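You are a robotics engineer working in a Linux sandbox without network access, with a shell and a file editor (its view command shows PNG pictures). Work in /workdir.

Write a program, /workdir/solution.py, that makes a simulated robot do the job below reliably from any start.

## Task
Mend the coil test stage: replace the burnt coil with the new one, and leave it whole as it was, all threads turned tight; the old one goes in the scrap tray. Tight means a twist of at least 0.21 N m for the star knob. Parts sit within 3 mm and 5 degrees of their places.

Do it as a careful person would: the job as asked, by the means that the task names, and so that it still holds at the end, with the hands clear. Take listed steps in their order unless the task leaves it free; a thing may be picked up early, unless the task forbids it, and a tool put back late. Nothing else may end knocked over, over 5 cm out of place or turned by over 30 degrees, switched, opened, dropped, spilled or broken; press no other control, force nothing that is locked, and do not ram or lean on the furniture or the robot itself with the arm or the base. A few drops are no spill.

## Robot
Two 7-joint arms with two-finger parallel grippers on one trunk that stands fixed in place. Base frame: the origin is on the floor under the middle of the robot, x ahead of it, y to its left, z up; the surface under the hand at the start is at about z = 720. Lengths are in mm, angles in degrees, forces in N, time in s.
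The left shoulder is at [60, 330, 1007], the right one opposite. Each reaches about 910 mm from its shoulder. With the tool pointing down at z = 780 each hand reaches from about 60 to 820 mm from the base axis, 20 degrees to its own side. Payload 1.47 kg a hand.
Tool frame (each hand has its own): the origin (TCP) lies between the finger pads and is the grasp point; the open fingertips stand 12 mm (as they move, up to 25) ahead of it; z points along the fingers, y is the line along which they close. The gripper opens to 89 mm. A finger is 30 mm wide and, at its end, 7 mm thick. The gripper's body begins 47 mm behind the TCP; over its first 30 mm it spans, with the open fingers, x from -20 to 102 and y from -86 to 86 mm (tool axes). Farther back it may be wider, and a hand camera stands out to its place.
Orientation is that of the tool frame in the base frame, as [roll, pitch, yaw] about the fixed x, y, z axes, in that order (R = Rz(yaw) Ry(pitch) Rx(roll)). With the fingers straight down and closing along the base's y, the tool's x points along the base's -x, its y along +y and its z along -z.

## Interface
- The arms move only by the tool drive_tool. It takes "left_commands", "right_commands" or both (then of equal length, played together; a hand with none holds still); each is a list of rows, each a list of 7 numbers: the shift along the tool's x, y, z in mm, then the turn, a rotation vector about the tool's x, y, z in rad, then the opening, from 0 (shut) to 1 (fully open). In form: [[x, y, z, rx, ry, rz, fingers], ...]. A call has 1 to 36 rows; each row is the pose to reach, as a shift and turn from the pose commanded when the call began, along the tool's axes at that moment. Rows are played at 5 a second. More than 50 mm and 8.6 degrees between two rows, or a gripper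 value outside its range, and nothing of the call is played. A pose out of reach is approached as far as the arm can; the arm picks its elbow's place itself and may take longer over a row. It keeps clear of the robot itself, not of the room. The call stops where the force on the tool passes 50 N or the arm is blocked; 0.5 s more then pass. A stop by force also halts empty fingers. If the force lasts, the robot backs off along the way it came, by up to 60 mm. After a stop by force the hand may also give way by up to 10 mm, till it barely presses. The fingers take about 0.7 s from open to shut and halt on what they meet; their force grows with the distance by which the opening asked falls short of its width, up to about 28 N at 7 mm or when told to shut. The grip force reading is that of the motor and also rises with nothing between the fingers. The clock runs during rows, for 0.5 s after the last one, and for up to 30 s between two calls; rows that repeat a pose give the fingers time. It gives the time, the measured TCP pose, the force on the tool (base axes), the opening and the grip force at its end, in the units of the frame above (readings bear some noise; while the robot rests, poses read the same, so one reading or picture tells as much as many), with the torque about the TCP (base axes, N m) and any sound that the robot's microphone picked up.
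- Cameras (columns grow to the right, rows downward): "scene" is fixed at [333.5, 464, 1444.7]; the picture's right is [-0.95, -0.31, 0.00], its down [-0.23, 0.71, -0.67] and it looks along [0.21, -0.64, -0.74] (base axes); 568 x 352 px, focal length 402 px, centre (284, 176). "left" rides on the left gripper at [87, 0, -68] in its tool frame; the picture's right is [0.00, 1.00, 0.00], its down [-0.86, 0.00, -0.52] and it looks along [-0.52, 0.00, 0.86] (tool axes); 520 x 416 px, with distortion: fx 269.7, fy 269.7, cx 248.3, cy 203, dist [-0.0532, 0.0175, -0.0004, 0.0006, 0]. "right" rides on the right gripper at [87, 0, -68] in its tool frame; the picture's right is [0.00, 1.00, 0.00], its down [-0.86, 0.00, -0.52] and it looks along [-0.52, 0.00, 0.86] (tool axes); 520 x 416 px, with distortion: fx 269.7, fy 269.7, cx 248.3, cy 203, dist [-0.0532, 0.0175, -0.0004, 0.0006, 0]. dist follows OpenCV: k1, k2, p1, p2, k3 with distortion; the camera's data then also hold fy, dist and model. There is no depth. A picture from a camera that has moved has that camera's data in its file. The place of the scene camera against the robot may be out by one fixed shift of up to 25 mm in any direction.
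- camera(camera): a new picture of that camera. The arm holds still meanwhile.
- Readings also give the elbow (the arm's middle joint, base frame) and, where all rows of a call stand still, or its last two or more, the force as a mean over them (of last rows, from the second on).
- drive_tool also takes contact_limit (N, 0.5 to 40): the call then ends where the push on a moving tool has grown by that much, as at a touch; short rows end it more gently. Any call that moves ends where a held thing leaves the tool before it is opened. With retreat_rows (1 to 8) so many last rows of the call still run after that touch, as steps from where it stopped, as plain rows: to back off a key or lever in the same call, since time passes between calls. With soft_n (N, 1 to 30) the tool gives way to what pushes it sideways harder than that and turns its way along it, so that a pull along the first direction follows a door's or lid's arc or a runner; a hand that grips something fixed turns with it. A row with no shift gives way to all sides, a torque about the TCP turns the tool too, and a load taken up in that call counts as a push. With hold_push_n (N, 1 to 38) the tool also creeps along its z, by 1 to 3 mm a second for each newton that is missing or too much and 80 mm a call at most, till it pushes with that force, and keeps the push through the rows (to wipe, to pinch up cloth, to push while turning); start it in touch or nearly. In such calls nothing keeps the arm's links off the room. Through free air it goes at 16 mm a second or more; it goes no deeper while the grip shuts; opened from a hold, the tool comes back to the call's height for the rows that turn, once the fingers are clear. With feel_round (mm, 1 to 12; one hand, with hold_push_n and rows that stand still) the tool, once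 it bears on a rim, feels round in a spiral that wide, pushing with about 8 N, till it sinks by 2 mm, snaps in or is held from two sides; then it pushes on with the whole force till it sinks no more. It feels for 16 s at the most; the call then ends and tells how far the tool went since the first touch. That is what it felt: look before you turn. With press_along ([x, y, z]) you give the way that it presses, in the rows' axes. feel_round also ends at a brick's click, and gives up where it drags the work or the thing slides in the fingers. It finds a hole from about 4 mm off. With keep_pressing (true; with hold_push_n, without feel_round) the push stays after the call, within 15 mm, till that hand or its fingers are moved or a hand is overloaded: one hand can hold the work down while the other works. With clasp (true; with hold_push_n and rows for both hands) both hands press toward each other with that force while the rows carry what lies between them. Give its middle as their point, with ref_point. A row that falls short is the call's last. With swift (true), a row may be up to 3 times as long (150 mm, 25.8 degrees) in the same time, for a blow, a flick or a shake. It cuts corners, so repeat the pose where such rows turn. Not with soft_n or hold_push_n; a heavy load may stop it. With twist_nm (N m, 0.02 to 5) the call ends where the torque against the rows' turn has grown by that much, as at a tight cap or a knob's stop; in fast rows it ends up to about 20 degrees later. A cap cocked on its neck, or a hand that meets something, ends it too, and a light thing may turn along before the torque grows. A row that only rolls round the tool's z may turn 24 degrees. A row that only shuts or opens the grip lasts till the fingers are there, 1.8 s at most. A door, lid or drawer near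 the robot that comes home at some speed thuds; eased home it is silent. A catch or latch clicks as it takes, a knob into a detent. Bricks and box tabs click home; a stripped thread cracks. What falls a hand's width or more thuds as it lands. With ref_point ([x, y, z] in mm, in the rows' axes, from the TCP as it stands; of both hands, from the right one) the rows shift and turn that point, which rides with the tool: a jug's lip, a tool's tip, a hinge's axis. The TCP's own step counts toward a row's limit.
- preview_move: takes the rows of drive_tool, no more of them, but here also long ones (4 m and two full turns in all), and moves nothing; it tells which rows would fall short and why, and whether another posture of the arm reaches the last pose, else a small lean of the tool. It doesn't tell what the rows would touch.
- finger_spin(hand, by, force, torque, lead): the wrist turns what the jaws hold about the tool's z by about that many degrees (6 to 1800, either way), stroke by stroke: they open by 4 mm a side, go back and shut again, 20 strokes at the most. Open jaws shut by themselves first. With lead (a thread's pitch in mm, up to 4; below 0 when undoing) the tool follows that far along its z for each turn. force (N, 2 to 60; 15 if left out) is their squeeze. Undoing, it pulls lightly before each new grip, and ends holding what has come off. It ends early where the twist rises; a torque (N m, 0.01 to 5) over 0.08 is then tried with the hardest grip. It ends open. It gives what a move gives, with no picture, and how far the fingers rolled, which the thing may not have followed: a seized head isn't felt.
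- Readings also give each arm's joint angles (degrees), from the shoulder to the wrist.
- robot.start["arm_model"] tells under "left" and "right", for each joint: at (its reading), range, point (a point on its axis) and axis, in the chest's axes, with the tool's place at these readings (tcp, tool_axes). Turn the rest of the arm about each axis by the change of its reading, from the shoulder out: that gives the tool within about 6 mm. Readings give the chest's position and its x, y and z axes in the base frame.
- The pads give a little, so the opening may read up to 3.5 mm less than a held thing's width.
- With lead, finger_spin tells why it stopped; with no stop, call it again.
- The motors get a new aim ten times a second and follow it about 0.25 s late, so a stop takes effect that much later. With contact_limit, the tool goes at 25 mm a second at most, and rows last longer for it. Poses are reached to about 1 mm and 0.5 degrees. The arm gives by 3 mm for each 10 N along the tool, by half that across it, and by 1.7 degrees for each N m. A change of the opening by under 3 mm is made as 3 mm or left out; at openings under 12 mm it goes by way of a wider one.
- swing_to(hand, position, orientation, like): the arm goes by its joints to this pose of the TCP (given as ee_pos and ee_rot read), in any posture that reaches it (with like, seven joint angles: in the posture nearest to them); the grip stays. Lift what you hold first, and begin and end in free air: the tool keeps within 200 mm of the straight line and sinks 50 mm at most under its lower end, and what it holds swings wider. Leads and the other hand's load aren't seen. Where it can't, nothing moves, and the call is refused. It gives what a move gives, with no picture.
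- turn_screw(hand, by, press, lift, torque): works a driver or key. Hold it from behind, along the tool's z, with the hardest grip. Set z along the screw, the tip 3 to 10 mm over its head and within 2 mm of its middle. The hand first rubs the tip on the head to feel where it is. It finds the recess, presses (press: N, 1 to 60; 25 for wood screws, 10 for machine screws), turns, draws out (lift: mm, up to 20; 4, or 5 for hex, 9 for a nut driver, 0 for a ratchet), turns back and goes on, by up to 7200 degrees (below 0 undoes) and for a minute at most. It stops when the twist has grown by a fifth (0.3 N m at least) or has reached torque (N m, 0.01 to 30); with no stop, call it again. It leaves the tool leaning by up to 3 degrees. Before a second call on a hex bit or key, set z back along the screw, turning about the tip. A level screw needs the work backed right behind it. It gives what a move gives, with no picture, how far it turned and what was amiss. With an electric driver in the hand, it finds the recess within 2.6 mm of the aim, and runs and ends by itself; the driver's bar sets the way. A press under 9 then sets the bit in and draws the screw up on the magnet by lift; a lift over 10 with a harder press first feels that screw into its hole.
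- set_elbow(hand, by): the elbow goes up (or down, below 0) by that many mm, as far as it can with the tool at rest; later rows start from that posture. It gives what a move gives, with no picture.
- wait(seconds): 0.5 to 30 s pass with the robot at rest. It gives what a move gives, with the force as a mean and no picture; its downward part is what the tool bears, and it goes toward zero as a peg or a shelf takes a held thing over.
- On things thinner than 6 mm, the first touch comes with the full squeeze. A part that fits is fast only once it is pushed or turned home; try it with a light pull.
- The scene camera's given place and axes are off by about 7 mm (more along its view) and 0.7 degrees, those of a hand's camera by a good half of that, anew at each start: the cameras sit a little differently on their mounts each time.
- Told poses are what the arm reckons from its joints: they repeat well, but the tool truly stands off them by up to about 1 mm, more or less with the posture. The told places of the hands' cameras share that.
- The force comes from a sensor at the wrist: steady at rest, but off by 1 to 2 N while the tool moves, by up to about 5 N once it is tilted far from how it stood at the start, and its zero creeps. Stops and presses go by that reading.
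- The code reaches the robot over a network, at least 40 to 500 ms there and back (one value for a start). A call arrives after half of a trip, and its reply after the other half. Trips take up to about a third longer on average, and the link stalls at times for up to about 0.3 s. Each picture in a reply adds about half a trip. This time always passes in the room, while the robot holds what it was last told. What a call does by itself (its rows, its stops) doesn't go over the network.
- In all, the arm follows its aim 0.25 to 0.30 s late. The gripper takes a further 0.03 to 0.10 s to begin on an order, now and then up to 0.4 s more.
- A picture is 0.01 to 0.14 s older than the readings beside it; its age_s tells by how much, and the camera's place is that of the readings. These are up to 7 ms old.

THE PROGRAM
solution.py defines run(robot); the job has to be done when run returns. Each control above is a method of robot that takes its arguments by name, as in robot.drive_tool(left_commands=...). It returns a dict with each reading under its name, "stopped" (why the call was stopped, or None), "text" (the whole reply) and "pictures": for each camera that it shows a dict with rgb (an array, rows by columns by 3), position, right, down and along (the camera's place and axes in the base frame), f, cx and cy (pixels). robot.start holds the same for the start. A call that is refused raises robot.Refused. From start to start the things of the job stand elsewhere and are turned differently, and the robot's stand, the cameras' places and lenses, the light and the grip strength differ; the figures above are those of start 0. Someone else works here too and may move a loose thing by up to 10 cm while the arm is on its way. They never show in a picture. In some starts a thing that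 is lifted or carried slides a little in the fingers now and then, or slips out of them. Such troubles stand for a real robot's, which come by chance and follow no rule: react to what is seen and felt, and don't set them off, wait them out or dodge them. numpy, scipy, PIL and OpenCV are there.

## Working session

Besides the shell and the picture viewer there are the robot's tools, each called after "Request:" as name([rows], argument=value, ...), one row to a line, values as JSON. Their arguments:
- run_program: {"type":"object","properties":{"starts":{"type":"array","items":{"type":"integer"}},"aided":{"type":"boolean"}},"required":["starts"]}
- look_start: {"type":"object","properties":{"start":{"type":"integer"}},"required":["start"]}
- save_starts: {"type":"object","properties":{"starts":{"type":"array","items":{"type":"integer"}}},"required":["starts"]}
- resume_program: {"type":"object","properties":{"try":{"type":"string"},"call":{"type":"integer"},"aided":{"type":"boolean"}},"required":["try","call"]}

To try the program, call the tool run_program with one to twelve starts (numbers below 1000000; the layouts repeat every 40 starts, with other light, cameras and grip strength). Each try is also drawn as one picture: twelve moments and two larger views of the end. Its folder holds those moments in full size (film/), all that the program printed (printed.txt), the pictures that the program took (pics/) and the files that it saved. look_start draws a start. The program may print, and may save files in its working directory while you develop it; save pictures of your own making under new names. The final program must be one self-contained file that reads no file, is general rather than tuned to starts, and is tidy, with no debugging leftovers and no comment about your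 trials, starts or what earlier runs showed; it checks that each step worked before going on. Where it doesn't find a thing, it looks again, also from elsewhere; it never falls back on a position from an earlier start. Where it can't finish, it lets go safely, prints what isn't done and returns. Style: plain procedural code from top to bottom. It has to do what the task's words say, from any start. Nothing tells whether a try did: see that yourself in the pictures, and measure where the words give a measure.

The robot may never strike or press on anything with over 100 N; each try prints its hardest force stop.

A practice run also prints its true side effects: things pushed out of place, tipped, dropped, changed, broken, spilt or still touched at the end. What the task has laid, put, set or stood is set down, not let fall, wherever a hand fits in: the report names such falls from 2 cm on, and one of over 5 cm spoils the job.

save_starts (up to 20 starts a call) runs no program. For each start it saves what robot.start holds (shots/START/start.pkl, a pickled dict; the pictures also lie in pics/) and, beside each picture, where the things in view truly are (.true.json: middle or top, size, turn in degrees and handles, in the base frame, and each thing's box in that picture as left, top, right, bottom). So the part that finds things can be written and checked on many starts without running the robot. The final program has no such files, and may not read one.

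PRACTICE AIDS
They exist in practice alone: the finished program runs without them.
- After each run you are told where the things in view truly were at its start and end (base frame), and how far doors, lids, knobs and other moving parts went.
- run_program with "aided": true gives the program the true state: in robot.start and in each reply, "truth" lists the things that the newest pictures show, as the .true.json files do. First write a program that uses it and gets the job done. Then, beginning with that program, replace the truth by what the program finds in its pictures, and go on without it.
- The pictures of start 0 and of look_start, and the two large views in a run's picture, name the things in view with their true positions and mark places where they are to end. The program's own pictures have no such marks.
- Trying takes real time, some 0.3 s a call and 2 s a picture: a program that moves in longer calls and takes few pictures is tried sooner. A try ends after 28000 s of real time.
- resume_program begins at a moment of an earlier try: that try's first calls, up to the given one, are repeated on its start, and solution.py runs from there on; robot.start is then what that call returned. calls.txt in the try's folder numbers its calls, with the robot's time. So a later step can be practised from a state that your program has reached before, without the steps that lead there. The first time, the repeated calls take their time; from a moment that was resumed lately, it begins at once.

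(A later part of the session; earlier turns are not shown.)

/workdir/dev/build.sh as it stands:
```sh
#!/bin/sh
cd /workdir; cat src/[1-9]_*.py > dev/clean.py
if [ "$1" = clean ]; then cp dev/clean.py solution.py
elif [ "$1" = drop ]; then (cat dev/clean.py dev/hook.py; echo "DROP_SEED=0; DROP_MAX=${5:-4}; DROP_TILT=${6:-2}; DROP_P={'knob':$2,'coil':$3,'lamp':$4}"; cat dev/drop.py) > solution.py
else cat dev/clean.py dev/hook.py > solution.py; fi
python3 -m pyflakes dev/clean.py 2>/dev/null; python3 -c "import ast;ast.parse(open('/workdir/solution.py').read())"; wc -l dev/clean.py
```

```bash
cd /workdir && cat src/4_find.py
```

```text
# ---------------------------------------------------------------- knowing where things are

def grip(width, point, depth, swivel=0):
    """One way to grip a thing.

    width: between the pads; point: the point of it that they take; depth: how far the fingertips
    go past that; swivel: the jaws' turn away from the way that the thing faces.
    """
    return {'width': width, 'opening': width + 16, 'point': point, 'depth': depth, 'swivel': swivel}


def lying(turn, height, period, *grips, propped=False):
    """One way for a thing to lie, with the grips that it then offers.

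    turn: from upright, as a rotation vector; height: of its origin above what bears it; period: the turn
    about the vertical after which it looks the same; propped: it only stays so on or against other things.
    """
    return {'turn': turn, 'tilt': norm(turn), 'height': height, 'period': period, 'grips': grips,
            'propped': propped}


def describe_things():
    """What each thing looks like, how it may lie and where it belongs.

    colours, patch: the patch that gives it away in a picture, with its size and height above the origin;
    step: between the turns tried for it; seat, parking: its places, in the stage's frame;
    entry: how far above its seat it begins to engage.
    """
    across = grip(49, (0, 0, 0), 8, swivel=90)
    coil = {'step': 15, 'seat': (0, 0, 41), 'entry': 25, 'parking': (-170, 0, 0),
            'ways': [lying((0, 0, 0), 25, 180, grip(44, (0, 0, 13), 8), across),
                     lying((0, -22.5, 0), 27, 180, grip(44, (5, 0, 12), 8), across, propped=True),
                     lying((35, 0, 0), 32, 360, grip(49, (0, 15, 0), 7), propped=True),
                     lying((90, 0, 0), 22, 45, grip(49, (0, 8, 0), 8))]}
    knob = {'solids': knob_solids(), 'colours': ['dark'], 'patch': (28, 0), 'step': 18, 'entry': 8,
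            'ways': [lying((0, 0, 0), 9, 36, grip(29, (0, 0, 4.5), 8)),
                     lying((0, -52, 0), 12, 360, grip(29, (0, 0, 4.5), 8)),
                     lying((0, -90, 0), 15, 360, grip(29, (0, 0, 4.5), 7)),
                     lying((0, -180, 0), 9, 36, grip(16, (0, 0, -4.5), 2))]}
    things.clear()
    things.update({
        'stage': {'solids': stage_solids(), 'colours': ['orange'], 'patch': (50, 76), 'step': 6,
                  'ways': [lying((0, 0, 0), 0, 180)]},
        'tray': {'solids': tray_solids(), 'colours': ['red'], 'patch': (115, 15), 'step': 10,
                 'ways': [lying((0, 0, 0), 0, 90)]},
        'new coil': dict(coil, solids=coil_solids('white', 'copper'), colours=['orange'], patch=(32, 0)),
        'burnt coil': dict(coil, solids=coil_solids('burnt', 'burnt'), colours=['dark', 'burnt'], patch=(52, 0)),
        'clamp': {'solids': clamp_solids(), 'colours': ['orange'], 'patch': (55, -3), 'step': 7.5,
                  'seat': (0, 0, 79), 'entry': 16, 'parking': (-180, 0, 0),
                  'ways': [lying((0, 0, 0), 13, 180, grip(14, (0, 0, 5), 7)),
                           lying((130, 0, 0), 14, 360, grip(10, (0, 18, -9), 7))]},
        'near knob': dict(knob, seat=(-53, 0, 83), parking=(-140, -90, 0)),
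        'far knob': dict(knob, seat=(53, 0, 83), parking=(-140, 90, 0))})
    for thing in things.values():
        thing.update(thing['ways'][0], pose=None, lost=True, failed=[], misses=[])


def place(name):
    return things[name]['pose'][:3, 3]


def seat(name):
    return things['stage']['pose'] @ shifted(things[name]['seat'])


def upright(name):
    return tilt_of(things[name]['pose']) < 4


def on_seat(name):
    """Whether a thing is on or in its place on the stage, if not yet quite home."""
    if things[name]['lost'] or 'seat' not in things[name]:
        return False
    off = place(name) - seat(name)[:3, 3]
    return upright(name) and norm(off[:2]) < 7 and abs(off[2]) < things[name]['entry'] + 2


def solids_of(name):
    return placed(things[name]['solids'], things[name]['pose'])


def scenery(without):
    """The solids of all other things whose place is known."""
    return [solid for name in things if name != without and not things[name]['lost'] for solid in solids_of(name)]


def set_stage(pose):
    """Note the stage's pose; what sits on it moves along."""
    change = pose @ inv(things['stage']['pose'])
    held = [arm['holds'] for arm in arms.values()]
    for name in [name for name in things if on_seat(name) and name not in held] + ['stage']:
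        things[name]['pose'] = change @ things[name]['pose']


def could_lie_at(name, point):
    """Whether a point is on the table near where a thing was last, and not on the card behind the stage."""
    if things[name]['pose'] is None:
        return norm(point[:2] - [550, 0]) < 550
    x, y, _ = apply(inv(things['stage']['pose']), point)
    return norm((point - place(name))[:2]) < 450 and point[0] > 255 and x < (125 if abs(y) < 170 else 200)


def best_of(sightings):
    return max(sightings, key=lambda one: one['score'], default={'score': 0.0})


def believe(name, found, least=SEEN):
    """Note a sighting of a thing if it is good enough, and tell whether it was."""
    if found['score'] > least:
        things[name].update(found, lost=False)
    return found['score'] > least


def sighting(view, name, guess, slacks, axes=np.eye(4), search=15):
    """The best fit of a thing near a guessed pose. A further slack has to earn its freedom."""
    solids, others, fits = things[name]['solids'], scenery(name), []
    for rank, slack in enumerate(slacks):
        for turn in (0, 18, 36, 54) if 'knob' in name else (0,):
            pose, score = fit(view, solids, guess @ shifted((0, 0, 0), turn), others,
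                              (*slack[:5], 20) if 'knob' in name else slack, axes, search)
            fits.append({'pose': pose, 'score': score - 0.04 * rank})
    return best_of(fits)


def crowded(name, pose):
    return 'seat' in things[name] and overlap(placed(things[name]['solids'], pose), scenery(name)) > -8


def lying_slacks(name, pose):
    """On open table a thing lies flat; on or against other things it may lie anyhow."""
    return [RESTING, TUMBLED] if crowded(name, pose) else [RESTING]


def borne(name, pose):
    """Whether a thing at a pose neither floats nor is sunk into what bears it."""
    return -6 < overlap(placed(things[name]['solids'], pose), scenery(name) + table_solids()) < 5


def refit(view, name):
    """The sighting of a thing close to where it is thought to be."""
    pose = things[name]['pose']
    if on_seat(name):
        return sighting(view, name, pose, [THREADED if 'knob' in name else SEATED])
    found = sighting(view, name, pose, lying_slacks(name, pose))
    return found if borne(name, found['pose']) else best_of([])


def guesses(view, name, way):
    """Likely poses of a thing that lies in one way, best first, each with how far off it may be in pixels."""
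    thing, others, found = things[name], scenery(name), []
    size, above = thing['patch']
    for middle, area in {blob for colour in thing['colours'] for blob in blobs(view, colour, others)}:
        point = on_level(view, middle, TABLE + way['height'] + above) - above * UP
        pixels = size * view['lens'][0, 0] / apply(inv(view['camera']), point + above * UP)[2]
        if not could_lie_at(name, point) or not 0.4 < np.sqrt(area) / pixels < 2.4:
            continue
        search = max(12, 0.3 * pixels)
        for yaw in np.arange(0, way['period'], thing['step']):
            pose = shifted(point, yaw) @ twist([0, 0, 0, *way['turn']])
            for pose in supported(view, thing['solids'], pose, others) if 'seat' in thing else [pose]:
                line = outline(view, placed(thing['solids'], pose), [])
                if len(line['points']) >= 20 and line['shown'] > 0.5 and (not way['propped'] or crowded(name, pose)):
                    found.append((best_shift(view, line, search)[1], pose, search))
    return [guess[1:] for guess in sorted(found, key=lambda guess: -guess[0])]


def spot(view, name):
    """The best sighting of a thing anywhere in a view."""
    thing, found = things[name], []
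    for way in thing['ways']:
        for pose, search in guesses(view, name, way)[:3 if 'knob' in name else 8]:
            found.append(dict(way, **sighting(view, name, pose, lying_slacks(name, pose), search=search)))
    if 'seat' in thing and thing['pose'] is not None and norm((place(name) - seat(name)[:3, 3])[:2]) < 40:
        found.append(dict(thing['ways'][0], **sighting(view, name, seat(name),
                                                       [THREADED if 'knob' in name else SEATED])))
    for one in found:
        shown = outline(view, placed(thing['solids'], one['pose']), scenery(name))['shown']
        misses = sum(norm(one['pose'][:3, 3] - point) < 20 for point in thing['misses'])
        one['score'] = one['score'] * min(1, 0.6 + 0.5 * shown) - 0.05 * misses
    return best_of([one for one in found if borne(name, one['pose'])])


def spot_from(hand, view, name):
    """Spot a thing with a hand's camera; till that is calibrated it may sit well ahead of or behind its place."""
    camera = view['told'] @ arms[hand]['mount']
    return best_of([spot(dict(view, camera=camera @ shifted((0, 0, ahead))), name)
                    for ahead in ((0,) if arms[hand]['calibrated'] else (0, -12, 12))])


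def locate(view, name):
    """Find a thing in a view, first of all where it is thought to be; tell whether it is there."""
    found = best_of([]) if things[name]['lost'] else refit(view, name)
    if found['score'] < (SEEN if on_seat(name) else SURE):
        other = spot(view, name)
        if other['score'] > max(found['score'] + 0.02, (SEEN + SURE) / 2):
            found = other
    unmoved = found['score'] > 0 and not on_seat(name) and norm(found['pose'][:3, 3] - place(name)) < 3
    things[name]['lost'] = not believe(name, found, SEEN - 0.12 * unmoved)
    return not things[name]['lost']


def review(view):
    """What falls may knock other things about: follow the loose ones that are in full view."""
    for name in things:
        if name != 'stage' and not things[name]['lost'] and not on_seat(name):
            in_full = outline(view, solids_of(name), scenery(name))['shown'] > 0.75
            if in_full and refit(view, name)['score'] < SEEN:
                locate(view, name)


def look(hand):
    """A view from a hand's camera. It also follows the held thing and the stage, where that is near."""
    command('wait', seconds=0.5)
    arm = arms[hand]
    picture = command('camera', camera=hand)['pictures'][hand]
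    view = make_view(picture, arm['mount'], tool(hand), reading(hand, 'finger_gap'))
    name = arm['holds']
    if name:
        axes = shifted((0, 0, 0), heading(tool(hand)))
        arm['sees_load'] = believe(name, sighting(view, name, tool(hand) @ arm['in_hand'],
                                                  [GRIPPED, PIVOTED], axes, 24))
        arm['in_hand'] = inv(tool(hand)) @ things[name]['pose']
    if arm['calibrated'] and norm((tool(hand)[:3, 3] - place('stage'))[:2]) < 90:
        found = sighting(view, 'stage', things['stage']['pose'], [RESTING], search=12)
        if found['score'] > SEEN:
            set_stage(found['pose'])
    return view


def lookouts(name):
    """Poses to look from: above where a thing was last, then all over the table."""
    if things[name]['pose'] is not None:
        last = np.array([max(place(name)[0], 380), place(name)[1], TABLE + 190])
        hand = min(SIDE, key=lambda side: norm(last - shoulder(side)) + 100 * arms[side]['resting'])
        for turn in (0, 110, -110):
            yaw = middle_yaw(hand, last) + turn
            yield hand, within_reach(hand, last, yaw, 0), yaw
    for hand, side in SIDE.items():
        for x, y, z, yaw in ((560, -20, 240, -180), (520, -260, 250, -180), (600, -330, 220, -25),
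                             (470, -220, 290, -12), (420, -40, 250, -20)):
            yield hand, np.array([x, y * side, TABLE + z]), yaw * side


def search(name):
    """Look from one place after another till a thing is found; a doubtful sighting waits for more views."""
    things[name]['lost'] = True
    found = best_of([])
    for count, (hand, position, yaw) in enumerate(lookouts(name)):
        travel(hand, position, yaw, 0)
        open_fingers(hand, 89)
        view = look(hand)
        review(view)
        found = best_of([found, spot_from(hand, view, name)])
        if found['score'] > SURE - 0.025 * count and believe(name, found):
            return
    raise Mishap(f'the {name} is nowhere to be seen')


def calibrate_camera(hand):
    """View the whole stage from four poses, and learn from that how the hand's camera is mounted."""
    middle, side = middle_yaw(hand, place('stage')), SIDE[hand]
    views = []
    for yaw, height, lean in ((middle + 85 * side, 160, -12), (-180 * side, 180, -12),
                              (-180 * side, 146, 0), (middle - 85 * side, 160, -12)):
        travel(hand, within_reach(hand, place('stage') + height * UP, yaw, lean), yaw, lean)
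        views.append(look(hand))
    parts = [solid for name in things if on_seat(name)
             for solid in placed(things[name]['solids'], shifted(things[name]['seat']))]
    centred = [solid for solid in parts if solid['material'] == 'brass']
    loose = [solid for solid in parts if solid['material'] != 'brass']
    found = best_of([calibrate(views, things['stage']['solids'] + centred, loose, things['stage']['pose'], ahead)
                     for ahead in (0, -10, 10, -20, 20)])
    if found['score'] < SEEN:
        raise Mishap(f"the {hand} camera's views of the stage don't agree")
    arms[hand].update(mount=found['mount'], calibrated=True)
    set_stage(found['pose'])


def find(name, views):
    """Find a thing in the hands' first views, or else search for it."""
    if not believe(name, best_of([spot_from(hand, view, name) for hand, view in views.items()])):
        search(name)


def survey():
    """Find the stage, calibrate both cameras on it, see where the table is bare, and find tray and new coil."""
    describe_things()
    for arm in arms.values():
        arm.update(mount=np.eye(4), calibrated=False)
    raise_hands()
    views = {hand: look(hand) for hand in SIDE}
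    find('stage', views)
    things['stage']['pose'] = shifted(place('stage'), nearest_turn(heading(things['stage']['pose']), 0, 180))
    for part in ('burnt coil', 'clamp', 'near knob', 'far knob'):
        things[part].update(pose=seat(part), lost=False)
    for hand in sorted(SIDE, key=lambda side: -norm(place('stage') - shoulder(side))):
        calibrate_camera(hand)
    travel(hand, apply(things['stage']['pose'], (-185, 0, 240)), -180 * SIDE[hand], 0)
    job['front'] = look(hand)
    find('tray', views)
    find('new coil', views)


def bare_spots(wanted, load):
    """Points of the table in front of the stage: first those near a wanted one where it looks bare."""
    view = job['front']
    tone = cv2.GaussianBlur(view['tone'], (0, 0), 1.2) * TONE_WEIGHTS
    edges = norm(np.dstack(np.gradient(tone, axis=(0, 1))), axis=2)
    odd = norm(tone[..., :2] - TONE_WEIGHTS[:2] * TONES['table'][:2], axis=2)
    clutter = (np.maximum(edges - 0.05, 0) + np.maximum(odd - 0.35, 0)).astype(np.float32)
    half_x, half_y, _ = np.abs(np.concatenate([solid['edges'][:, 0] for solid in load])).max(0) + 15
    patch = np.stack(np.meshgrid(np.arange(-half_x, half_x, 2), np.arange(-half_y, half_y, 2), [0]), -1)[:, :, 0]
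    points = apply(things['stage']['pose'], [(x, y, 0) for x in range(-290, -129, 10) for y in range(-260, 261, 10)])
    costs = []
    for point in points:
        pixels = project(view, patch + point)
        unsure = sample(clutter, pixels).max() + 0.2 * (~in_picture(view, pixels)).mean()
        costs.append(norm((point - wanted) * [2, 1, 0]) + 3000 * unsure)
    return points[np.argsort(costs)]
```

```bash
cd /workdir && cat src/5_job.py
```

```text
# ---------------------------------------------------------------- picking up

def grasp_point(name, pose, yaw, lean):
    """Where the TCP goes to grip a thing at a pose; a leaning finger's corner stays up."""
    thing = things[name]
    pads = apply(pose, thing['point']) + 8 * np.sin(np.radians(abs(lean))) * UP
    return pads - (fingertip(thing['width']) - thing['depth']) * tool_pose(pads, yaw, lean)[:3, 2]


def facing(name):
    """The yaw at which the jaws sit flat on a thing; leaning the hand then raises one that has toppled."""
    pose = things[name]['pose']
    if 30 < things[name]['tilt'] < 180:
        return np.degrees(np.arctan2(-pose[1, 2], -pose[0, 2]))
    return heading(pose) + things[name]['swivel']


def grip_step(name):
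    """The turn between grips on a thing. A toppled knob or coil can be drawn out of a corner with any."""
    return 15 if things[name]['tilt'] > 30 and name != 'clamp' else things[name]['period']


def plain_grip(name):
    return upright(name) and not things[name]['swivel']


def righting(name):
    """How far the hand has to lean to set a thing upright."""
    return 0 if things[name]['swivel'] else things[name]['tilt']


def serves(hand, name, pose, yaw, lean):
    """Whether a hand can grip a thing at a pose and lift it from there."""
    position = grasp_point(name, pose, yaw, lean)
    return reaches(hand, position + (CLEAR + things[name]['height'] - pose[2, 3]) * UP, yaw, lean)


def plan_strokes(name):
    """The hand, lean, middle yaw and length of the strokes that turn a knob on its stud."""
    pose = seat(name)
    hand = min(SIDE, key=lambda side: norm(pose[:3, 3] - shoulder(side)) - 5 * SIDE[side])
    middle = middle_yaw(hand, pose[:3, 3])
    for lean, span in ((0, 216), (-6, 144), (-10, 144), (-10, 108), (-14, 108), (-14, 72)):
        if all(serves(hand, name, pose, middle + part * span, lean) for part in (-0.6, 0.6)):
            return hand, lean, middle, span
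    raise Mishap(f'the {name} is out of reach')


def suits(name, hand, lean, goal):
    """Whether a hand that takes a thing up at a lean can bring it straight to its goal."""
    if not plain_grip(name):
        return False
    if 'knob' in name and (goal is not None or on_seat(name)):
        return (hand, lean) == plan_strokes(name)[:2]
    return goal is None or serves(hand, name, goal, -180 * SIDE[hand], lean)


def approaches(name, goal):
    """The hands, yaws and leans that reach a thing, each with its effort; righting it wants room to lean."""
    thing, step = things[name], grip_step(name)
    for hand in SIDE:
        middle = middle_yaw(hand, place(name))
        yaws = nearest_turn(facing(name), middle, step) + step * np.arange(-10, 11)
        for lean in range(24 if righting(name) else 0, -31, -2):
            detour = 60 * (not suits(name, hand, lean, goal)) + 4 * arms[hand]['resting']
            for yaw in yaws[np.abs(yaws - middle) < 150]:
                askew = min(abs(nearest_turn(yaw - facing(name), 0, thing['period'])), 50)
                failed = sum(abs(nearest_turn(yaw - other, 0)) < 15 and norm(there - place(name)) < 10
                             for other, there in thing['failed'])
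                if serves(hand, name, thing['pose'], yaw, lean):
                    yield abs(yaw - middle) / 30 - lean + detour + askew + 40 * failed, hand, yaw, lean


def plan_grasp(name, goal):
    """Choose the grip on a thing that is easiest and least cramped, and tell its hand, yaw and lean."""
    thing, least, best = things[name], np.inf, None
    obstacles = scenery(name) + solids_of(name) + table_solids()
    for choice in thing['grips']:
        thing.update(choice)
        for effort, hand, yaw, lean in sorted(approaches(name, goal)):
            if effort < least:
                pose = tool_pose(grasp_point(name, thing['pose'], yaw, lean), yaw, lean)
                effort += 20 * max(0, overlap(placed(hand_solids(thing['opening']), pose), obstacles) + 1.5)
            if effort < least:
                least, best = effort, (choice, hand, yaw, lean)
    if best is None:
        raise Mishap(f'the {name} is out of reach')
    thing.update(best[0])
    return best[1:]


def hover_over(name, goal):
    """Bring a hand above a thing and see that it still lies as thought: the hand, yaw and lean."""
    thing = things[name]
    for _ in range(5):
        if thing['lost']:
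            search(name)
        hand, yaw, lean = plan_grasp(name, goal)
        before, state = place(name), (thing['tilt'], on_seat(name))
        above = grasp_point(name, thing['pose'], yaw, min(lean, 0)) + HOVER * UP
        open_fingers(hand, thing['opening'])
        travel(hand, within_reach(hand, above, yaw, min(lean, 0)), yaw, min(lean, 0))
        if not locate(look(hand), name):
            thing['misses'].append(before)
        elif norm(place(name) - before) < 10 and (thing['tilt'], on_seat(name)) == state:
            flat = nearest_turn(facing(name), yaw, grip_step(name))
            if abs(flat - yaw) < 25:
                return hand, flat, lean
    raise Mishap(f"the {name} can't be made out from close by")


def come_down(hand, name, yaw, lean):
    """Lower the open fingers round a thing; they may end a little early on what lies beside it."""
    position = grasp_point(name, things[name]['pose'], yaw, lean)
    cross_to(hand, position + 30 * UP, yaw, lean)
    cross_to(hand, position + 5 * UP, yaw, lean)
    if move(hand, position, yaw, lean, step=2, contact_limit=6):
        position[2] = stance(hand)[0][2] + 1.5
    settle(hand, position, yaw, lean, 0.8)


def close_on(hand, name):
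    """Shut the fingers and check that a thing of the right width is between them."""
    thing = things[name]
    arms[hand]['opening'] = 0
    drive(hand, np.zeros((2, 6)))
    gap = reading(hand, 'finger_gap')
    if not (-4 < gap - thing['width'] < 3 if plain_grip(name) else gap > 7):
        open_fingers(hand, thing['opening'])
        move(hand, stance(hand)[0] + HOVER * UP, step=15)
        raise Mishap(f'the fingers missed the {name}')


def take_hold(hand, name):
    arms[hand].update(holds=name, in_hand=inv(tool(hand)) @ things[name]['pose'], lean=stance(hand)[2])


def ease_off(hand):
    """Give way to the sideways force on the tool."""
    command('wait', seconds=0.5)
    move(hand, stance(hand)[0] + (0.1 * reading(hand, 'contact_force') * [1, 1, 0]).clip(-1, 1))


def lift(hand, by):
    """Draw the held thing straight up, easing off sideways where it binds."""
    name, top = arms[hand]['holds'], stance(hand)[0][2] + by
    for _ in range(4):
        if not move(hand, np.array([*stance(hand)[0][:2], top]), step=4, contact_limit=12):
            return
        ease_off(hand)
    open_fingers(hand, things[name]['opening'])
    things[name]['lost'] = True
    raise Mishap(f'the {name} is stuck')


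def take_up(name, goal=None):
    """Take a thing up: the hand that holds it, and whether that grip will do at the goal."""
    hand, yaw, lean = hover_over(name, goal)
    will_do = suits(name, hand, lean, goal)
    if 'knob' in name and on_seat(name):
        unscrew(hand, name)
    else:
        things[name]['failed'].append((yaw, place(name)))
        come_down(hand, name, yaw, lean)
        close_on(hand, name)
        things[name].update(failed=[], misses=[])
        take_hold(hand, name)
        lift(hand, things[name]['entry'] + 5)
    return hand, will_do


def fetch(name, goal):
    """Take a thing up for its goal; one that lies badly is first laid better. Tell which hand holds it."""
    for _ in range(6):
        hand, will_do = take_up(name, goal)
        if will_do:
            return hand
        put_on_table(hand)
    raise Mishap(f"the {name} can't be set upright")


# ---------------------------------------------------------------- setting down

def level_lean(hand):
    """The lean that brings the held thing upright, or as near to that as the table allows."""
    arm = arms[hand]
    held, tilt = arm['in_hand'], righting(arm['holds'])
    lean = arm['lean'] - tilt if tilt else np.degrees(np.arctan2(-held[0, 2], -held[2, 2]))
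    return float(np.clip(lean, -55, 20))


def carrying_stance(hand, position, yaw):
    """The tool's position, yaw and lean that hold the thing level at a position."""
    lean = level_lean(hand)
    return position - tool_pose(position, yaw, lean)[:3, :3] @ arms[hand]['in_hand'][:3, 3], yaw, lean


def load_solids(hand, yaw):
    """The solids of the held thing and of the hand, were the thing to stand on the origin."""
    thing = things[arms[hand]['holds']]
    pose = tool_pose(*carrying_stance(hand, np.zeros(3), yaw))
    pose[2, 3] -= lowest(placed(thing['solids'], pose @ arms[hand]['in_hand']))
    return placed(thing['solids'], pose @ arms[hand]['in_hand']), placed(hand_solids(thing['opening']), pose), pose


def touch_down(hand, position, yaw, lean, start, within):
    """Lower the tool from some way above a position till its load bears: how far above it that is."""
    cross_to(hand, position + start * UP, yaw, lean)
    settle(hand, position + start * UP, yaw, lean, within)
    if not move(hand, stance(hand)[0] - (start + 10) * UP, step=1.5, contact_limit=4):
        raise Mishap(f"nothing bears the {arms[hand]['holds']}")
    return stance(hand)[0][2] - position[2]


def let_go(hand, name, level):
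    """Open the fingers, back off and see how a thing has come to lie; its origin should be at a level."""
    thing = things[name]
    open_fingers(hand, thing['opening'])
    thing.update(pose=shifted((*place(name)[:2], level), heading(thing['pose'])), lost=bool(thing['tilt']))
    move(hand, stance(hand)[0] + HOVER * UP, step=15)
    if thing['tilt']:
        cross_to(hand, np.array([*place(name)[:2], travel_height(hand)]), stance(hand)[1], 0)
    if not locate(look(hand), name):
        raise Mishap(f"the {name} isn't where it was set down")


def set_down(hand, point, yaw):
    """Set the held thing down on a point of a level surface."""
    name, lean = arms[hand]['holds'], level_lean(hand)
    position = point + load_solids(hand, yaw)[2][:3, 3]
    if things[name]['tilt']:
        cross_to(hand, np.array([*position[:2], CLEAR + 50]), yaw, 0)
    if touch_down(hand, position, yaw, lean, 20, 2) > 13:
        raise Mishap(f'something lies under the {name}')
    let_go(hand, name, point[2] + things[name]['height'])


def put_on_table(hand):
    """Set the held thing down on a bare spot. A hand that has to lean far does so toward its own side."""
    name, lean = arms[hand]['holds'], level_lean(hand)
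    yaw, wanted = -180 * SIDE[hand], apply(things['stage']['pose'], things[name]['parking'])
    if lean < -16:
        yaw, wanted = -90 * SIDE[hand], np.array([place('stage')[0] - 190, -60 * SIDE[hand], TABLE])
    (load, gripper, pose), obstacles = load_solids(hand, yaw), scenery(name) + job['blocked']
    for point in bare_spots(wanted, load):
        if (reaches(hand, np.array([*(point + pose[:3, 3])[:2], CLEAR + 50]), yaw, lean)
                and overlap(placed(load, shifted(point)), obstacles) < -35
                and overlap(placed(gripper, shifted(point)), obstacles) < -12):
            try:
                return set_down(hand, point, yaw)
            finally:
                if arms[hand]['holds']:
                    job['blocked'] += placed(load, shifted(point))
    raise Mishap(f'there is no room on the table for the {name}')


def tray_goal():
    return shifted(place('tray') + 29 * UP)


def put_in_tray(hand):
    """Set the held thing down in the middle of the tray."""
    yaw = -180 * SIDE[hand]
    for _ in range(3):
        before = place('tray')
        cross_to(hand, *carrying_stance(hand, np.array([*before[:2], CLEAR + 25]), yaw))
        if not locate(look(hand), 'tray'):
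            break
        if norm(place('tray') - before) < 15:
            return set_down(hand, place('tray') + 4 * UP, yaw)
    raise Mishap("the tray isn't where it was")


def hold_over_seat(hand, height, yaw):
    """Bring the held thing to a height above its seat, and see there how it sits in the fingers."""
    name = arms[hand]['holds']
    cross_to(hand, *carrying_stance(hand, seat(name)[:3, 3] + height * UP, yaw))
    look(hand)
    if not arms[hand]['sees_load']:
        raise Mishap(f"the {name} doesn't sit in the fingers as it should")


def square_yaw(hand):
    """The yaw that lines the held thing up with its seat."""
    name = arms[hand]['holds']
    yaw = stance(hand)[1] + heading(seat(name)) - heading(things[name]['pose'])
    return nearest_turn(yaw, -180 * SIDE[hand], 180)


def centre_in_cradle(hand, name):
    """A coil has play across the cradle: let it settle, see how it lies, and slide it to the middle."""
    for _ in range(3):
        open_fingers(hand, things[name]['opening'])
        seen = believe(name, sighting(look(hand), name, seat(name), [RESTING]))
        aside = apply(inv(seat(name)), place(name))[0]
        if not (seen and 1.2 < abs(aside) < 7):
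            return
        close_on(hand, name)
        take_hold(hand, name)
        move(hand, stance(hand)[0] + 0.5 * UP - aside * seat(name)[:3, 0], contact_limit=8)


def put_on_stage(hand):
    """Lower the held coil or clamp into its seat, feeling to either side where it doesn't enter."""
    name = arms[hand]['holds']
    entry = things[name]['entry']
    nudges = [(0, 0), (0, 0), (0, 0.7), (0, -0.7), (0, 1.4), (0, -1.4)]
    if name == 'clamp':
        nudges = [(0, 0), (0, 0), (1.2, 0), (-1.2, 0), (0, 1.2), (0, -1.2)]
    for nudge in nudges:
        hold_over_seat(hand, entry + 14, square_yaw(hand))
        goal = apply(seat(name), (*nudge, 0))
        high = touch_down(hand, *carrying_stance(hand, goal, square_yaw(hand)), entry + 5, 0.4)
        for _ in range(3):
            if 2.5 < high < entry - 3:
                ease_off(hand)
                move(hand, stance(hand)[0] - (high + 4) * UP, step=1.5, contact_limit=6)
                high = place(name)[2] - goal[2]
        if high < 6:
            if 'coil' in name:
                centre_in_cradle(hand, name)
            return let_go(hand, name, goal[2])
        lift(hand, entry + 5 - high)
    raise Mishap(f"the {name} doesn't go into its seat")


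# ---------------------------------------------------------------- turning the knobs

def turn(hand, angle, lean, pace, pivot=(0, 0, 16.5), **limits):
    """Turn about the vertical through a point of the tool frame; shut fingers follow the thread.

    It tells whether a limit ended the turn, and how far the hand went.
    """
    axis = tool_pose((0, 0, 0), 0, lean)[2, :3]
    lead = PITCH / 360 if arms[hand]['opening'] == 0 else 0
    count = int(abs(angle) / pace) + 1
    rows = []
    for part in angle * np.arange(1, count + 1) / count:
        spin = np.radians(part) * axis
        rows.append([*(pivot - Rotation.from_rotvec(spin).apply(pivot) + lead * part * axis), *spin])
    before = stance(hand)[1]
    stopped = drive(hand, np.round(rows, 6), **limits)
    if stopped and not limits:
        raise Mishap(f'the {hand} arm was {stopped}')
    return bool(stopped), abs(stance(hand)[1] - before)


def grip_again(hand, name, rise, yaw, lean):
    """Open, turn back to a yaw and grip a knob that stands some way up its stud.

    It tells the wrist's torque about the vertical before the fingers shut.
    """
    open_fingers(hand, things[name]['opening'])
    turn(hand, yaw - stance(hand)[1], lean, 8 if lean else 22)
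    things[name]['pose'] = shifted(seat(name)[:3, 3] + rise * UP, yaw)
    move(hand, grasp_point(name, things[name]['pose'], yaw, lean), yaw, lean)
    idle = reading(hand, 'wrist_torque')[2]
    close_on(hand, name)
    return idle


def comes_off(hand):
    """Pull lightly on the gripped knob; one that is off its thread comes up."""
    return not move(hand, stance(hand)[0] + 10 * UP, step=2, contact_limit=6)


def unscrew(hand, name):
    """Turn a knob off its stud, with the hand above it, till it can be lifted."""
    _, lean, middle, span = plan_strokes(name)
    yaw = nearest_turn(facing(name), middle - span / 2, 36)
    rise = float(np.clip(place(name)[2] - seat(name)[2, 3], 0, TRAVEL))
    things[name]['pose'] = shifted(seat(name)[:3, 3] + rise * UP)
    come_down(hand, name, yaw, lean)
    for _ in range(3200 // span):
        grip_again(hand, name, rise, yaw, lean)
        turn(hand, span, lean, 8 if lean else 22)
        rise = min(rise + PITCH * span / 360, TRAVEL)
        things[name]['pose'] = shifted(seat(name)[:3, 3] + rise * UP, yaw + span)
        take_hold(hand, name)
        if comes_off(hand):
            return
        arms[hand]['holds'] = None
    open_fingers(hand, things[name]['opening'])
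    raise Mishap(f"the {name} doesn't come off")


def start_thread(hand, yaw, span):
    """Set the held knob on its stud and give it a first turn that takes."""
    name = arms[hand]['holds']
    for nudge in ((0, 0), (0, 0), (1.5, 0), (-1.5, 0), (0, 1.5), (0, -1.5)):
        hold_over_seat(hand, 22, yaw)
        if abs(touch_down(hand, *carrying_stance(hand, apply(seat(name), (*nudge, TRAVEL)), yaw), 7, 0.4)) < 5:
            move(hand, stance(hand)[0] - 0.6 * UP, contact_limit=8)
            turn(hand, -span, stance(hand)[2], 8, arms[hand]['in_hand'][:3, 3], twist_nm=0.15)
        if not comes_off(hand):
            return
    raise Mishap(f"the {name} doesn't take on its thread")


def tighten(hand, lean, idle):
    """Turn on in small steps till the twist is high enough; tell the most that the knob took."""
    most = last = 0
    for _ in range(18):
        turn(hand, -3, lean, 8)
        last, before = reading(hand, 'wrist_torque')[2] - idle, last
        most = max(most, (last + before) / 2)
        if most >= TIGHT:
            break
    return most


def screw_on(hand):
    """Screw the held knob down on its stud till it is tight."""
    name = arms[hand]['holds']
    _, lean, middle, span = plan_strokes(name)
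    yaw = middle + span / 2
    start_thread(hand, yaw, span)
    turned, snug, twist_held = span, False, 0
    for _ in range(3200 // span):
        rise = max(TRAVEL - PITCH * turned / 360, 0)
        idle = grip_again(hand, name, rise, yaw, lean)
        if snug:
            twist_held = tighten(hand, lean, idle)
            snug = twist_held > 0.15
            if twist_held >= TIGHT:
                break
        else:
            snug, angle = turn(hand, -span, lean, 7 if lean or rise < 1.5 else 22, twist_nm=0.11)
            turned += angle
    take_hold(hand, name)
    let_go(hand, name, seat(name)[2, 3] + rise)
    if twist_held < 0.26 or rise > 2:
        raise Mishap(f"the {name} doesn't go down tight")
    print(f'The {name} is tight at {twist_held:.2f} N m.')


# ---------------------------------------------------------------- the job

def is_home(name):
    """Whether a thing sits in its seat as closely as the task asks."""
    off = inv(seat(name)) @ things[name]['pose']
    askew = 0 if 'knob' in name else abs(nearest_turn(heading(off), 0, 180))
    return on_seat(name) and norm(off[:2, 3]) < 2.9 and abs(off[2, 3]) < 2.9 and askew < 4


def in_tray(name):
    inside = apply(inv(things['tray']['pose']), place(name))
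    return not things[name]['lost'] and np.abs(inside[:2]).max() < 40 and inside[2] < 35


def park(name):
    put_on_table(take_up(name)[0])


def scrap(name):
    if things['tray']['lost']:
        search('tray')
    put_in_tray(fetch(name, tray_goal()))
    if not in_tray(name):
        raise Mishap(f"the {name} isn't in the tray")


def mount(name):
    hand = fetch(name, seat(name))
    if 'knob' in name:
        screw_on(hand)
    else:
        put_on_stage(hand)
    if not is_home(name):
        raise Mishap(f"the {name} doesn't sit right")


def empty_hands():
    """Set down whatever a hand still holds."""
    for hand, arm in arms.items():
        for _ in range(4):
            if arm['holds']:
                try:
                    put_on_table(hand)
                except (Mishap, job['robot'].Refused) as mishap:
                    print(f'Trouble while setting down: {mishap}.')


def attempt(action, *names):
    """Do a step, and after a mishap do it again; tell whether it worked."""
    for _ in range(8):
        try:
            action(*names)
            return True
        except (Mishap, job['robot'].Refused) as mishap:
            print(f'Trouble: {mishap}.')
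            empty_hands()
    return False


def run(robot):
    job.update(robot=robot, readings=robot.start, blocked=[])
    for hand in SIDE:
        arms[hand] = {'opening': 89, 'holds': None, 'resting': False}
    steps = [('find the stage, the tray and the new coil', survey),
             ('take the near knob off', park, 'near knob'),
             ('take the far knob off', park, 'far knob'),
             ('take the clamp off', park, 'clamp'),
             ('put the burnt coil in the tray', scrap, 'burnt coil'),
             ('seat the new coil', mount, 'new coil'),
             ('put the clamp back', mount, 'clamp'),
             ('screw the far knob tight', mount, 'far knob'),
             ('screw the near knob tight', mount, 'near knob')]
    while steps and attempt(*steps[0][1:]):
        steps.pop(0)
    if all([attempt(rest, hand) for hand in SIDE]):
        attempt(raise_hands)
    print('Not done: ' + '; '.join(step[0] for step in steps) + '.' if steps else 'The stage is mended.')
```

```bash
cd /workdir && cat src/2_vision.py; cat dev/hook.py dev/drop.py
```

```text
# ---------------------------------------------------------------- fitting models to pictures

def make_view(picture, mount, tool, gap):
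    """A picture without distortion, with its camera's pose and the hand that shows in it."""
    lens = np.array([[picture['f'], 0, picture['cx']],
                     [0, picture.get('fy', picture['f']), picture['cy']], [0, 0, 1.0]])
    distortion = np.array(picture.get('dist', np.zeros(5)), float)
    rgb = cv2.undistort(np.ascontiguousarray(picture['rgb']), lens, distortion).astype(np.float32)
    red, green, blue = np.log(rgb + 8).transpose(2, 0, 1)
    told = shifted(picture['position'])
    axes = np.array([picture['right'], picture['down'], picture['along']]).T
    told[:3, :3] = Rotation.from_matrix(axes).as_matrix()
    return {'rgb': rgb, 'lens': lens, 'told': told, 'camera': told @ mount,
            'tone': np.dstack([red - green, green - blue, np.log(rgb.mean(2) + 8)]),
            'hand': placed(hand_solids(gap)[3:], tool)}


def project(view, points):
    seen = apply(inv(view['camera']), points) @ view['lens'].T
    return seen[..., :2] / np.maximum(seen[..., 2:], 1)


def in_picture(view, pixels):
    height, width = view['rgb'].shape[:2]
    return ((pixels > 4) & (pixels < [width - 5, height - 5])).all(-1)


def on_level(view, pixel, height):
    """Where the ray through a pixel meets a level plane."""
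    eye, ray = view['camera'][:3, 3], view['camera'][:3, :3] @ inv(view['lens']) @ [*pixel, 1]
    return eye + ray * (height - eye[2]) / min(ray[2], -1e-3)


def sample(image, pixels):
    """The image's values at a table of pixel positions."""
    pixels = pixels.astype(np.float32)
    return cv2.remap(image, pixels[..., 0], pixels[..., 1], cv2.INTER_LINEAR,
                     borderMode=cv2.BORDER_REPLICATE)


def first_hit(solids, eye, rays):
    """For each ray the number of the solid that it meets first, or -1."""
    depth, hit = np.full(len(rays), np.inf), np.full(len(rays), -1)
    for number, solid in enumerate(solids):
        rate = solid['normals'] @ rays.T + 1e-12
        crossing = (solid['offsets'] - solid['normals'] @ eye)[:, None] / rate
        enter = np.where(rate < 0, crossing, -np.inf).max(0)
        leave = np.where(rate > 0, crossing, np.inf).min(0)
        nearer = (0 < enter) & (enter < leave) & (enter < depth)
        depth[nearer], hit[nearer] = enter[nearer], number
    return hit


def outline(view, solids, others):
    """The visible outline of solids: points, pixels, outward normals and the change of tone."""
    eye = view['camera'][:3, 3]
    everything = solids + others + view['hand']
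    materials = np.array([solid['material'] for solid in everything] + ['table'])
    tones = np.array([TONES[material] for material in materials]) * TONE_WEIGHTS
    edges = np.concatenate([solid['edges'] for solid in solids])
    owner = np.repeat(np.arange(len(solids)), [len(solid['edges']) for solid in solids])
    facing = np.einsum('nk,nfk->nf', edges[:, 0] - eye, edges[:, 2:])
    rim = (facing.prod(1) < 0) & (materials[owner] != 'shiny')
    edges, owner = edges[rim], owner[rim]
    points, rays = edges[:, 0], edges[:, 0] - eye
    outward = np.cross(edges[:, 1], rays)
    outward *= (np.sign((outward * edges[:, 2:].sum(1)).sum(1)) / norm(outward, axis=1))[:, None]
    margin = outward * 2 * norm(rays, axis=1)[:, None] / view['lens'][0, 0]
    probes = np.r_[rays - 0.05 * margin, rays - margin, rays + margin]
    on, inside, outside = first_hit(everything, eye, probes).reshape(3, -1)
    pixels = project(view, points)
    normals = (project(view, points + 0.1 * edges[:, 1]) - pixels)[:, ::-1] * [1, -1]
    sense = np.sign((normals * (project(view, points + outward) - pixels)).sum(1))
    normals *= (sense / (norm(normals, axis=1) + 1e-9))[:, None]
    change = tones[owner] - tones[outside]
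    covered = (on >= len(solids)) | ~in_picture(view, pixels)
    keep = ((on == owner) & (materials[inside] == materials[owner]) & ~covered
            & (norm(change, axis=1) > 0.4) & (materials[outside] != 'shiny'))
    return {'points': points[keep], 'pixels': pixels[keep], 'normals': normals[keep],
            'change': change[keep], 'shown': 1 - covered.mean()}


def agreement(view, line, shifts, span=1.8):
    """From 0 to 1: how well an edge runs along the shifted outline, with about the due change of tone."""
    pixels, out = line['pixels'][:, None] + shifts, span * line['normals'][:, None]
    across, along = [(sample(view['tone'], pixels - way) - sample(view['tone'], pixels + way)) * TONE_WEIGHTS
                     for way in (out, out[..., ::-1] * [1, -1])]
    size = norm(across, axis=2) + 1e-6
    alike = np.einsum('nsk,nk->ns', across, line['change']) / size / norm(line['change'], axis=1)[:, None]
    factors = size / 0.3, 1.6 * (1 - norm(along, axis=2) / size), (alike + 0.5) / 0.8
    return np.clip(factors, 0, 1).prod(0)


def best_shift(view, line, reach):
    """The shift in the picture that suits an outline best, and how well it does."""
    steps = np.linspace(-reach, reach, 23)
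    shifts = np.stack(np.meshgrid(steps, steps), -1).reshape(-1, 2)
    scores = agreement(view, line, shifts[None], max(1.8, reach / 12)).mean(0)
    return shifts[scores.argmax()], scores.max()


def edge_offsets(view, line, reach):
    """For each outline point, how far out its edge lies in the picture and how sure that is."""
    steps = np.arange(-reach - 1, reach + 1.1, 0.5)
    shifts = steps[None, :, None] * line['normals'][:, None]
    colours = sample(view['rgb'], line['pixels'][:, None] + shifts)
    steps, suits = steps[2:-2], agreement(view, line, shifts[:, 2:-2])
    strength = norm(colours[:, 4:] - colours[:, :-4], axis=2) * suits
    peak = (strength * np.exp(-0.5 * (steps / reach) ** 2)).argmax(1).clip(1, len(steps) - 2)
    rows = np.arange(len(peak))
    before, top, after = (strength[rows, peak + k] for k in (-1, 0, 1))
    fine = 0.25 * (before - after) / np.minimum(before - 2 * top + after, -1e-6)
    return steps[peak] + fine.clip(-0.5, 0.5), suits[rows, peak] * (top > 0.9 * np.maximum(before, after))


def outline_rates(view, line, frame):
    """How far each outline point moves outward for unit steps along and about a frame's axes."""
    moves = [frame @ twist(0.01 * unit) @ inv(frame) for unit in np.eye(6)]
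    return np.array([((project(view, apply(move, line['points'])) - line['pixels'])
                      * line['normals']).sum(1) / 0.01 for move in moves]).T


def robust_step(rates, offsets, trust, slack, so_far, spread):
    """Least squares that discounts stray edges and holds the total step within its slack."""
    prior, step = 4 / np.square(slack), np.zeros(len(slack))
    for widen in (4, 2, 1, 1, 1):
        weights = trust / (1 + ((offsets - rates @ step) / (widen * spread)) ** 2)
        step = np.linalg.solve(rates.T * weights @ rates + np.diag(prior),
                               rates.T * weights @ offsets - prior * so_far)
    return step


def fit(view, solids, pose, others, slack=RESTING, axes=np.eye(4), search=12):
    """Move a model till its outline lies on the picture's edges: the pose and a score up to 1."""
    so_far = np.zeros(6)
    for reach in (search, 5, 3, 3, 2, 2, None):
        line = outline(view, placed(solids, pose), others)
        if len(line['points']) < 20 or line['shown'] < 0.3:
            return pose, 0.0
        if reach is None:
            across = np.array([-0.6, 0, 0.6])[None, :, None] * line['normals'][:, None]
            return pose, agreement(view, line, across).max(1).mean()
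        if reach == search:
            offsets, trust = line['normals'] @ best_shift(view, line, search)[0], 1.0
        else:
            offsets, trust = edge_offsets(view, line, reach)
        frame = axes.copy()
        frame[:3, 3] = pose[:3, 3]
        step = robust_step(outline_rates(view, line, frame), offsets, trust, slack, so_far, reach / 4)
        pose, so_far = frame @ twist(step) @ inv(frame) @ pose, so_far + step


def blobs(view, colour, known):
    """Middles and areas of the patches of a colour, apart from those that known solids account for."""
    red, yellow, light = cv2.GaussianBlur(view['tone'], (0, 0), 0.8).transpose(2, 0, 1)
    gloomy = light + red + yellow < np.median(light + red + yellow) - 0.6
    mask, materials = {'red': ((red > 0.55) & (yellow < 0.6 * red), ()),
                       'orange': ((red > 0.33) & (yellow > 0.3) & (yellow > 0.55 * red), ('orange', 'copper')),
                       'dark': (gloomy, ('dark', 'cradle', 'burnt', 'hand')),
                       'burnt': (gloomy, ('dark', 'hand'))}[colour]
    mask = cv2.morphologyEx(mask.astype(np.uint8), cv2.MORPH_CLOSE, np.ones((7, 7)))
    for solid in known + view['hand']:
        if solid['material'] in materials:
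            hull = cv2.convexHull(project(view, solid['edges'][:, 0]).clip(-9999, 9999).astype(np.int32))
            cv2.polylines(cv2.fillConvexPoly(mask, hull, 0), [hull], True, 0, 3)
    _, _, stats, middles = cv2.connectedComponentsWithStats(mask)
    return zip(map(tuple, middles[1:]), stats[1:, cv2.CC_STAT_AREA])


def supported(view, solids, pose, others):
    """The poses along the line of sight at which a model lies on the table or on other things."""
    ray = view['camera'][:3, 3] - pose[:3, 3]
    poses, height, blocked = [], 0, True
    while height < 90:
        raised = shifted(ray * height / ray[2]) @ pose
        depth = overlap(placed(solids, raised), others) - 3.5
        if blocked and depth < 0:
            poses.append(raised)
        blocked = depth >= 0
        height += max(4, -depth * ray[2] / norm(ray))
    return poses


def calibrate(views, solids, others, start, ahead):
    """Fit a camera's mount and the stage's pose together to views from several sides: these and a score.

    The fit begins with the camera some way ahead of its told place.
    """
    slack, so_far = np.array([4, 4, 8, 0.4, 0.4, 0.4, *RESTING]), ahead * np.eye(12)[2]
    for reach in (None, 8, 5, 3, 3, 2, 2):
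        pose, rates, offsets, trust = start @ twist(so_far[6:]), [], [], []
        for view in views:
            view['camera'] = view['told'] @ twist(so_far[:6])
            line = outline(view, placed(solids, pose), placed(others, pose))
            if reach is None:
                found = line['normals'] @ best_shift(view, line, 24)[0], np.ones(len(line['points']))
            else:
                found = edge_offsets(view, line, reach)
            rates.append(np.c_[-outline_rates(view, line, view['camera']), outline_rates(view, line, pose)])
            offsets.append(found[0])
            trust.append(found[1])
        so_far += robust_step(np.concatenate(rates), np.concatenate(offsets), np.concatenate(trust),
                              slack, so_far, (reach or 12) / 4)
    good = (np.abs(np.concatenate(offsets)) < 1.2) * np.concatenate(trust)
    return {'mount': twist(so_far[:6]), 'pose': start @ twist(so_far[6:]), 'score': good.mean()}




# ---- development hooks
import pickle as _pk, time as _tm, traceback as _tb
_LOG=[]; _n=[0]; _T={}
def _log(*a):
    s='%6.1f '%job['readings']['time_s']+' '.join(str(x) for x in a); _LOG.append(s)
    with open('log.txt','a') as f: f.write(s+'\n')
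def _r(x,n=1): return np.round(np.asarray(x,float),n).tolist()
_command=command
def command(control,**kw):
    r=_command(control,**kw)
    for k in r:
        if 'out of reach' in k or 'sound' in k or 'heard' in k: _log('!!!',k,r[k])
    held=[a['holds'] for a in arms.values() if a['holds']]
    for t in r.get('truth') or []:
        key=t['name']
        if key in ('new coil','burnt coil','coil clamp','scrap tray','star knob'):
            old=_T.setdefault(key,[]); c=np.array([*t['centre'],t['tilt']])
            if min([norm(o-c) for o in old[-(6 if key=='star knob' else 1):]],default=9)>3:
                old.append(c)
                if not (held and held[0][-4:] in key and t['tilt']<4) or 'left the' in (r.get('stopped') or ''): _log('    TRUTH',key,t['centre'],t['yaw'],t['tilt'],'held',held)
            elif key=='star knob':
                i=int(np.argmin([norm(o-c) for o in old])); old.append(old.pop(i))
    if control=='camera':
        _n[0]+=1; job['truth']=r.get('truth')
        _pk.dump({'pic':r['pictures'][kw['camera']],'truth':r.get('truth'),'state':{k:v for k,v in job['readings'].items() if k not in('pictures','truth','text')},
                  'things':{n:(t['pose'],t['lost'],[w['turn'] for w in t['ways']].index(t['turn'])) for n,t in things.items()},'arms':arms},open('v%03d.pkl'%_n[0],'wb'))
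    elif control!='wait':
        h=kw.get('hand') or ('left' if 'left_commands' in kw else 'right'); fr=[f.name for f in _tb.extract_stack()[-8:-1] if not f.name.startswith('_') and f.name not in('drive','command')]
        _log('/'.join(fr[-3:]),h[0],_r(reading(h,'ee_pos')),'y%.1f l%.1f'%stance(h)[1:],'g%.1f'%reading(h,'finger_gap'),'F',_r(reading(h,'contact_force')),'Tz',reading(h,'wrist_torque')[2],'J',[int(j) for j in reading(h,'joint angles')],(r['stopped'] or '')[:75])
    return r
def _tell(tag,name,found,t0):
    P=found.get('pose'); tn={'near knob':'star knob','far knob':'star knob','clamp':'coil clamp','tray':'scrap tray'}.get(name,name)
    T=[t for t in job.get('truth') or [] if t['name']==tn]
    if P is not None and T: T=[min(T,key=lambda t:norm(np.array(t['centre'])-P[:3,3]))]
    _log('  SEE v%03d'%_n[0],tag,name,'%.2f'%found['score'],'' if P is None else (_r(P[:3,3]),_r(heading(P)),'tilt',_r(tilt_of(P))),'TRUE',[(t['centre'],t['yaw'],t['tilt']) for t in T],'%.1fs'%(_tm.process_time()-t0))
_look=look
def look(hand):
    t0=_tm.process_time()
    try: return _look(hand)
    finally:
        _log('LOOK v%03d'%_n[0],hand,'stage',None if things['stage']['pose'] is None else (_r(place('stage')[:2]),_r(heading(things['stage']['pose']),2)))
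        if arms[hand]['holds']: _tell('held %s'%arms[hand].get('sees_load'),arms[hand]['holds'],things[arms[hand]['holds']],t0)
def _wrap(f):
    def _g(view,name):
        t0=_tm.process_time(); found=f(view,name); _tell(f.__name__,name,found,t0); return found
    return _g
refit=_wrap(refit); spot=_wrap(spot)
_plan=plan_grasp
def plan_grasp(name,goal):
    t0=_tm.process_time(); r=_plan(name,goal); _log('  PLAN',name,r[0],_r(r[1]),r[2],'way',things[name]['tilt'],'%.1fs'%(_tm.process_time()-t0)); return r
_print=print
def print(*a): _log('PRINT',*a); _print('t=%.0f'%job['readings']['time_s'],*a)

_cross=cross_to; _D={'n':0}
def cross_to(hand,position,yaw,lean):
    if 'rng' not in _D: _D['rng']=np.random.default_rng(int(abs(job['robot'].start['pictures']['scene']['position'][0])*1000)+DROP_SEED)
    rng=_D['rng']; name=arms[hand]['holds']; here,y0,l0=stance(hand)
    if name and not things[name]['tilt'] and norm((position-here)[:2])>60 and _D.get(name,0)<2 and _D['n']<DROP_MAX and rng.random()<DROP_P[name[-4:]]:
        _D['n']+=1; _D[name]=_D.get(name,0)+1
        safe=travel_height(hand); f=rng.uniform(0.0,1.0); move(hand,np.array([*here[:2],safe]))
        p=here+(position-here)*f; p[2]=safe+rng.uniform(8,25); move(hand,p,y0+(yaw-y0)*f,l0)
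        w=np.radians([rng.uniform(-5.9,5.9),rng.uniform(-5.9,5.9),0])*(3 if 'knob' in name else DROP_TILT); g=(things[name]['width']+5)/89; v=rng.uniform(-12,12,2)
        rows=[[*(v*k),0,*(w*min(k,3)/3),0 if k<4 else g] for k in range(1,7)]
        _log('PRINT FORCED DROP',name,_r(p))
        command('drive_tool',**{hand+'_commands':[[float(x) for x in r] for r in rows]})
        command('drive_tool',**{hand+'_commands':[[0,0,0,*map(float,-w*k/3),g] for k in (1,2,3)]})
        drive(hand,np.zeros((2,6)))
    return _cross(hand,position,yaw,lean)
```

```bash
cd /workdir && grep -n -i "left the tool" runs/037_start541/calls.txt | head; head -5 runs/037_start541/calls.txt; cat dev/mkresume.py dev/lg.sh dev/mont.py
```

```text
1 1.6 s swing_to
2 3.6 s swing_to
3 4.8 s wait
4 4.9 s camera
5 6.2 s wait
# mkresume.py run vNo firststep lostname : solution.py that resumes with the beliefs saved in a picture's pickle
import sys,pickle,base64,subprocess
run,n,step,lost=sys.argv[1:5]
subprocess.run(['sh','/workdir/dev/build.sh'])
d=pickle.load(open(f'/workdir/runs/{run}/v{int(n):03d}.pkl','rb'))
st={'things':{k:(None if v[0] is None else v[0].tolist(),bool(v[1])) for k,v in d['things'].items()},'mount':{h:a['mount'].tolist() for h,a in d['arms'].items()}}
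s=open('/workdir/solution.py').read()
s=s.replace("    while steps and attempt(","    steps = steps[:1] + steps[%d:]\n    while steps and attempt("%int(step))
s+=f'''
_ST={st!r}
def survey():
    describe_things()
    for k,(p,l) in _ST['things'].items(): things[k].update(pose=np.array(p),lost=l)
    for k in {lost.split(',')!r}:
        if k: things[k]['lost']=True
    for h in SIDE: arms[h].update(mount=np.array(_ST['mount'][h]),calibrated=True,opening=float(reading(h,'finger_gap')))
    hand=min(SIDE,key=lambda s:norm(tool(s)[:2,3]-place('stage')[:2]))
    travel(hand, apply(things['stage']['pose'], (-185, 0, 240)), -180 * SIDE[hand], 0)
    job['front'] = look(hand)
'''
open('/workdir/solution.py','w').write(s)
#!/bin/sh
# lg.sh run_start t0 t1 [J]
if [ -n "$4" ]; then awk -v a=$2 -v b=$3 '$1>=a && $1<=b' /workdir/runs/*_start$1/log.txt | cut -c1-190
else awk -v a=$2 -v b=$3 '$1>=a && $1<=b' /workdir/runs/*_start$1/log.txt | grep -v "TRUTH star" | sed 's/ J \[[^]]*\]//; s/the force on the tool changed.*/TOUCH/; s/the force on the.*/TOUCH/; s/the torque grew.*/TWIST/; s/stopped in row/@/; s/ ([a-z]* hand)://' | cut -c1-170; fi
import pickle,numpy as np,cv2
for g in range(5):
    rows=[]
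    ims=[]
    for s in range(g*8,g*8+8):
        d=pickle.load(open(f'shots/{s}/start.pkl','rb'))
        im=d['pictures']['scene']['rgb'][:,:,::-1].copy()
        cv2.putText(im,str(s),(5,20),0,0.7,(0,255,255),2)
        ims.append(im)
    ims.append(ims[0]*0)
    cv2.imwrite(f'dev/scene{g}.png',np.vstack([np.hstack(ims[i*3:i*3+3]) for i in range(3)]))
```

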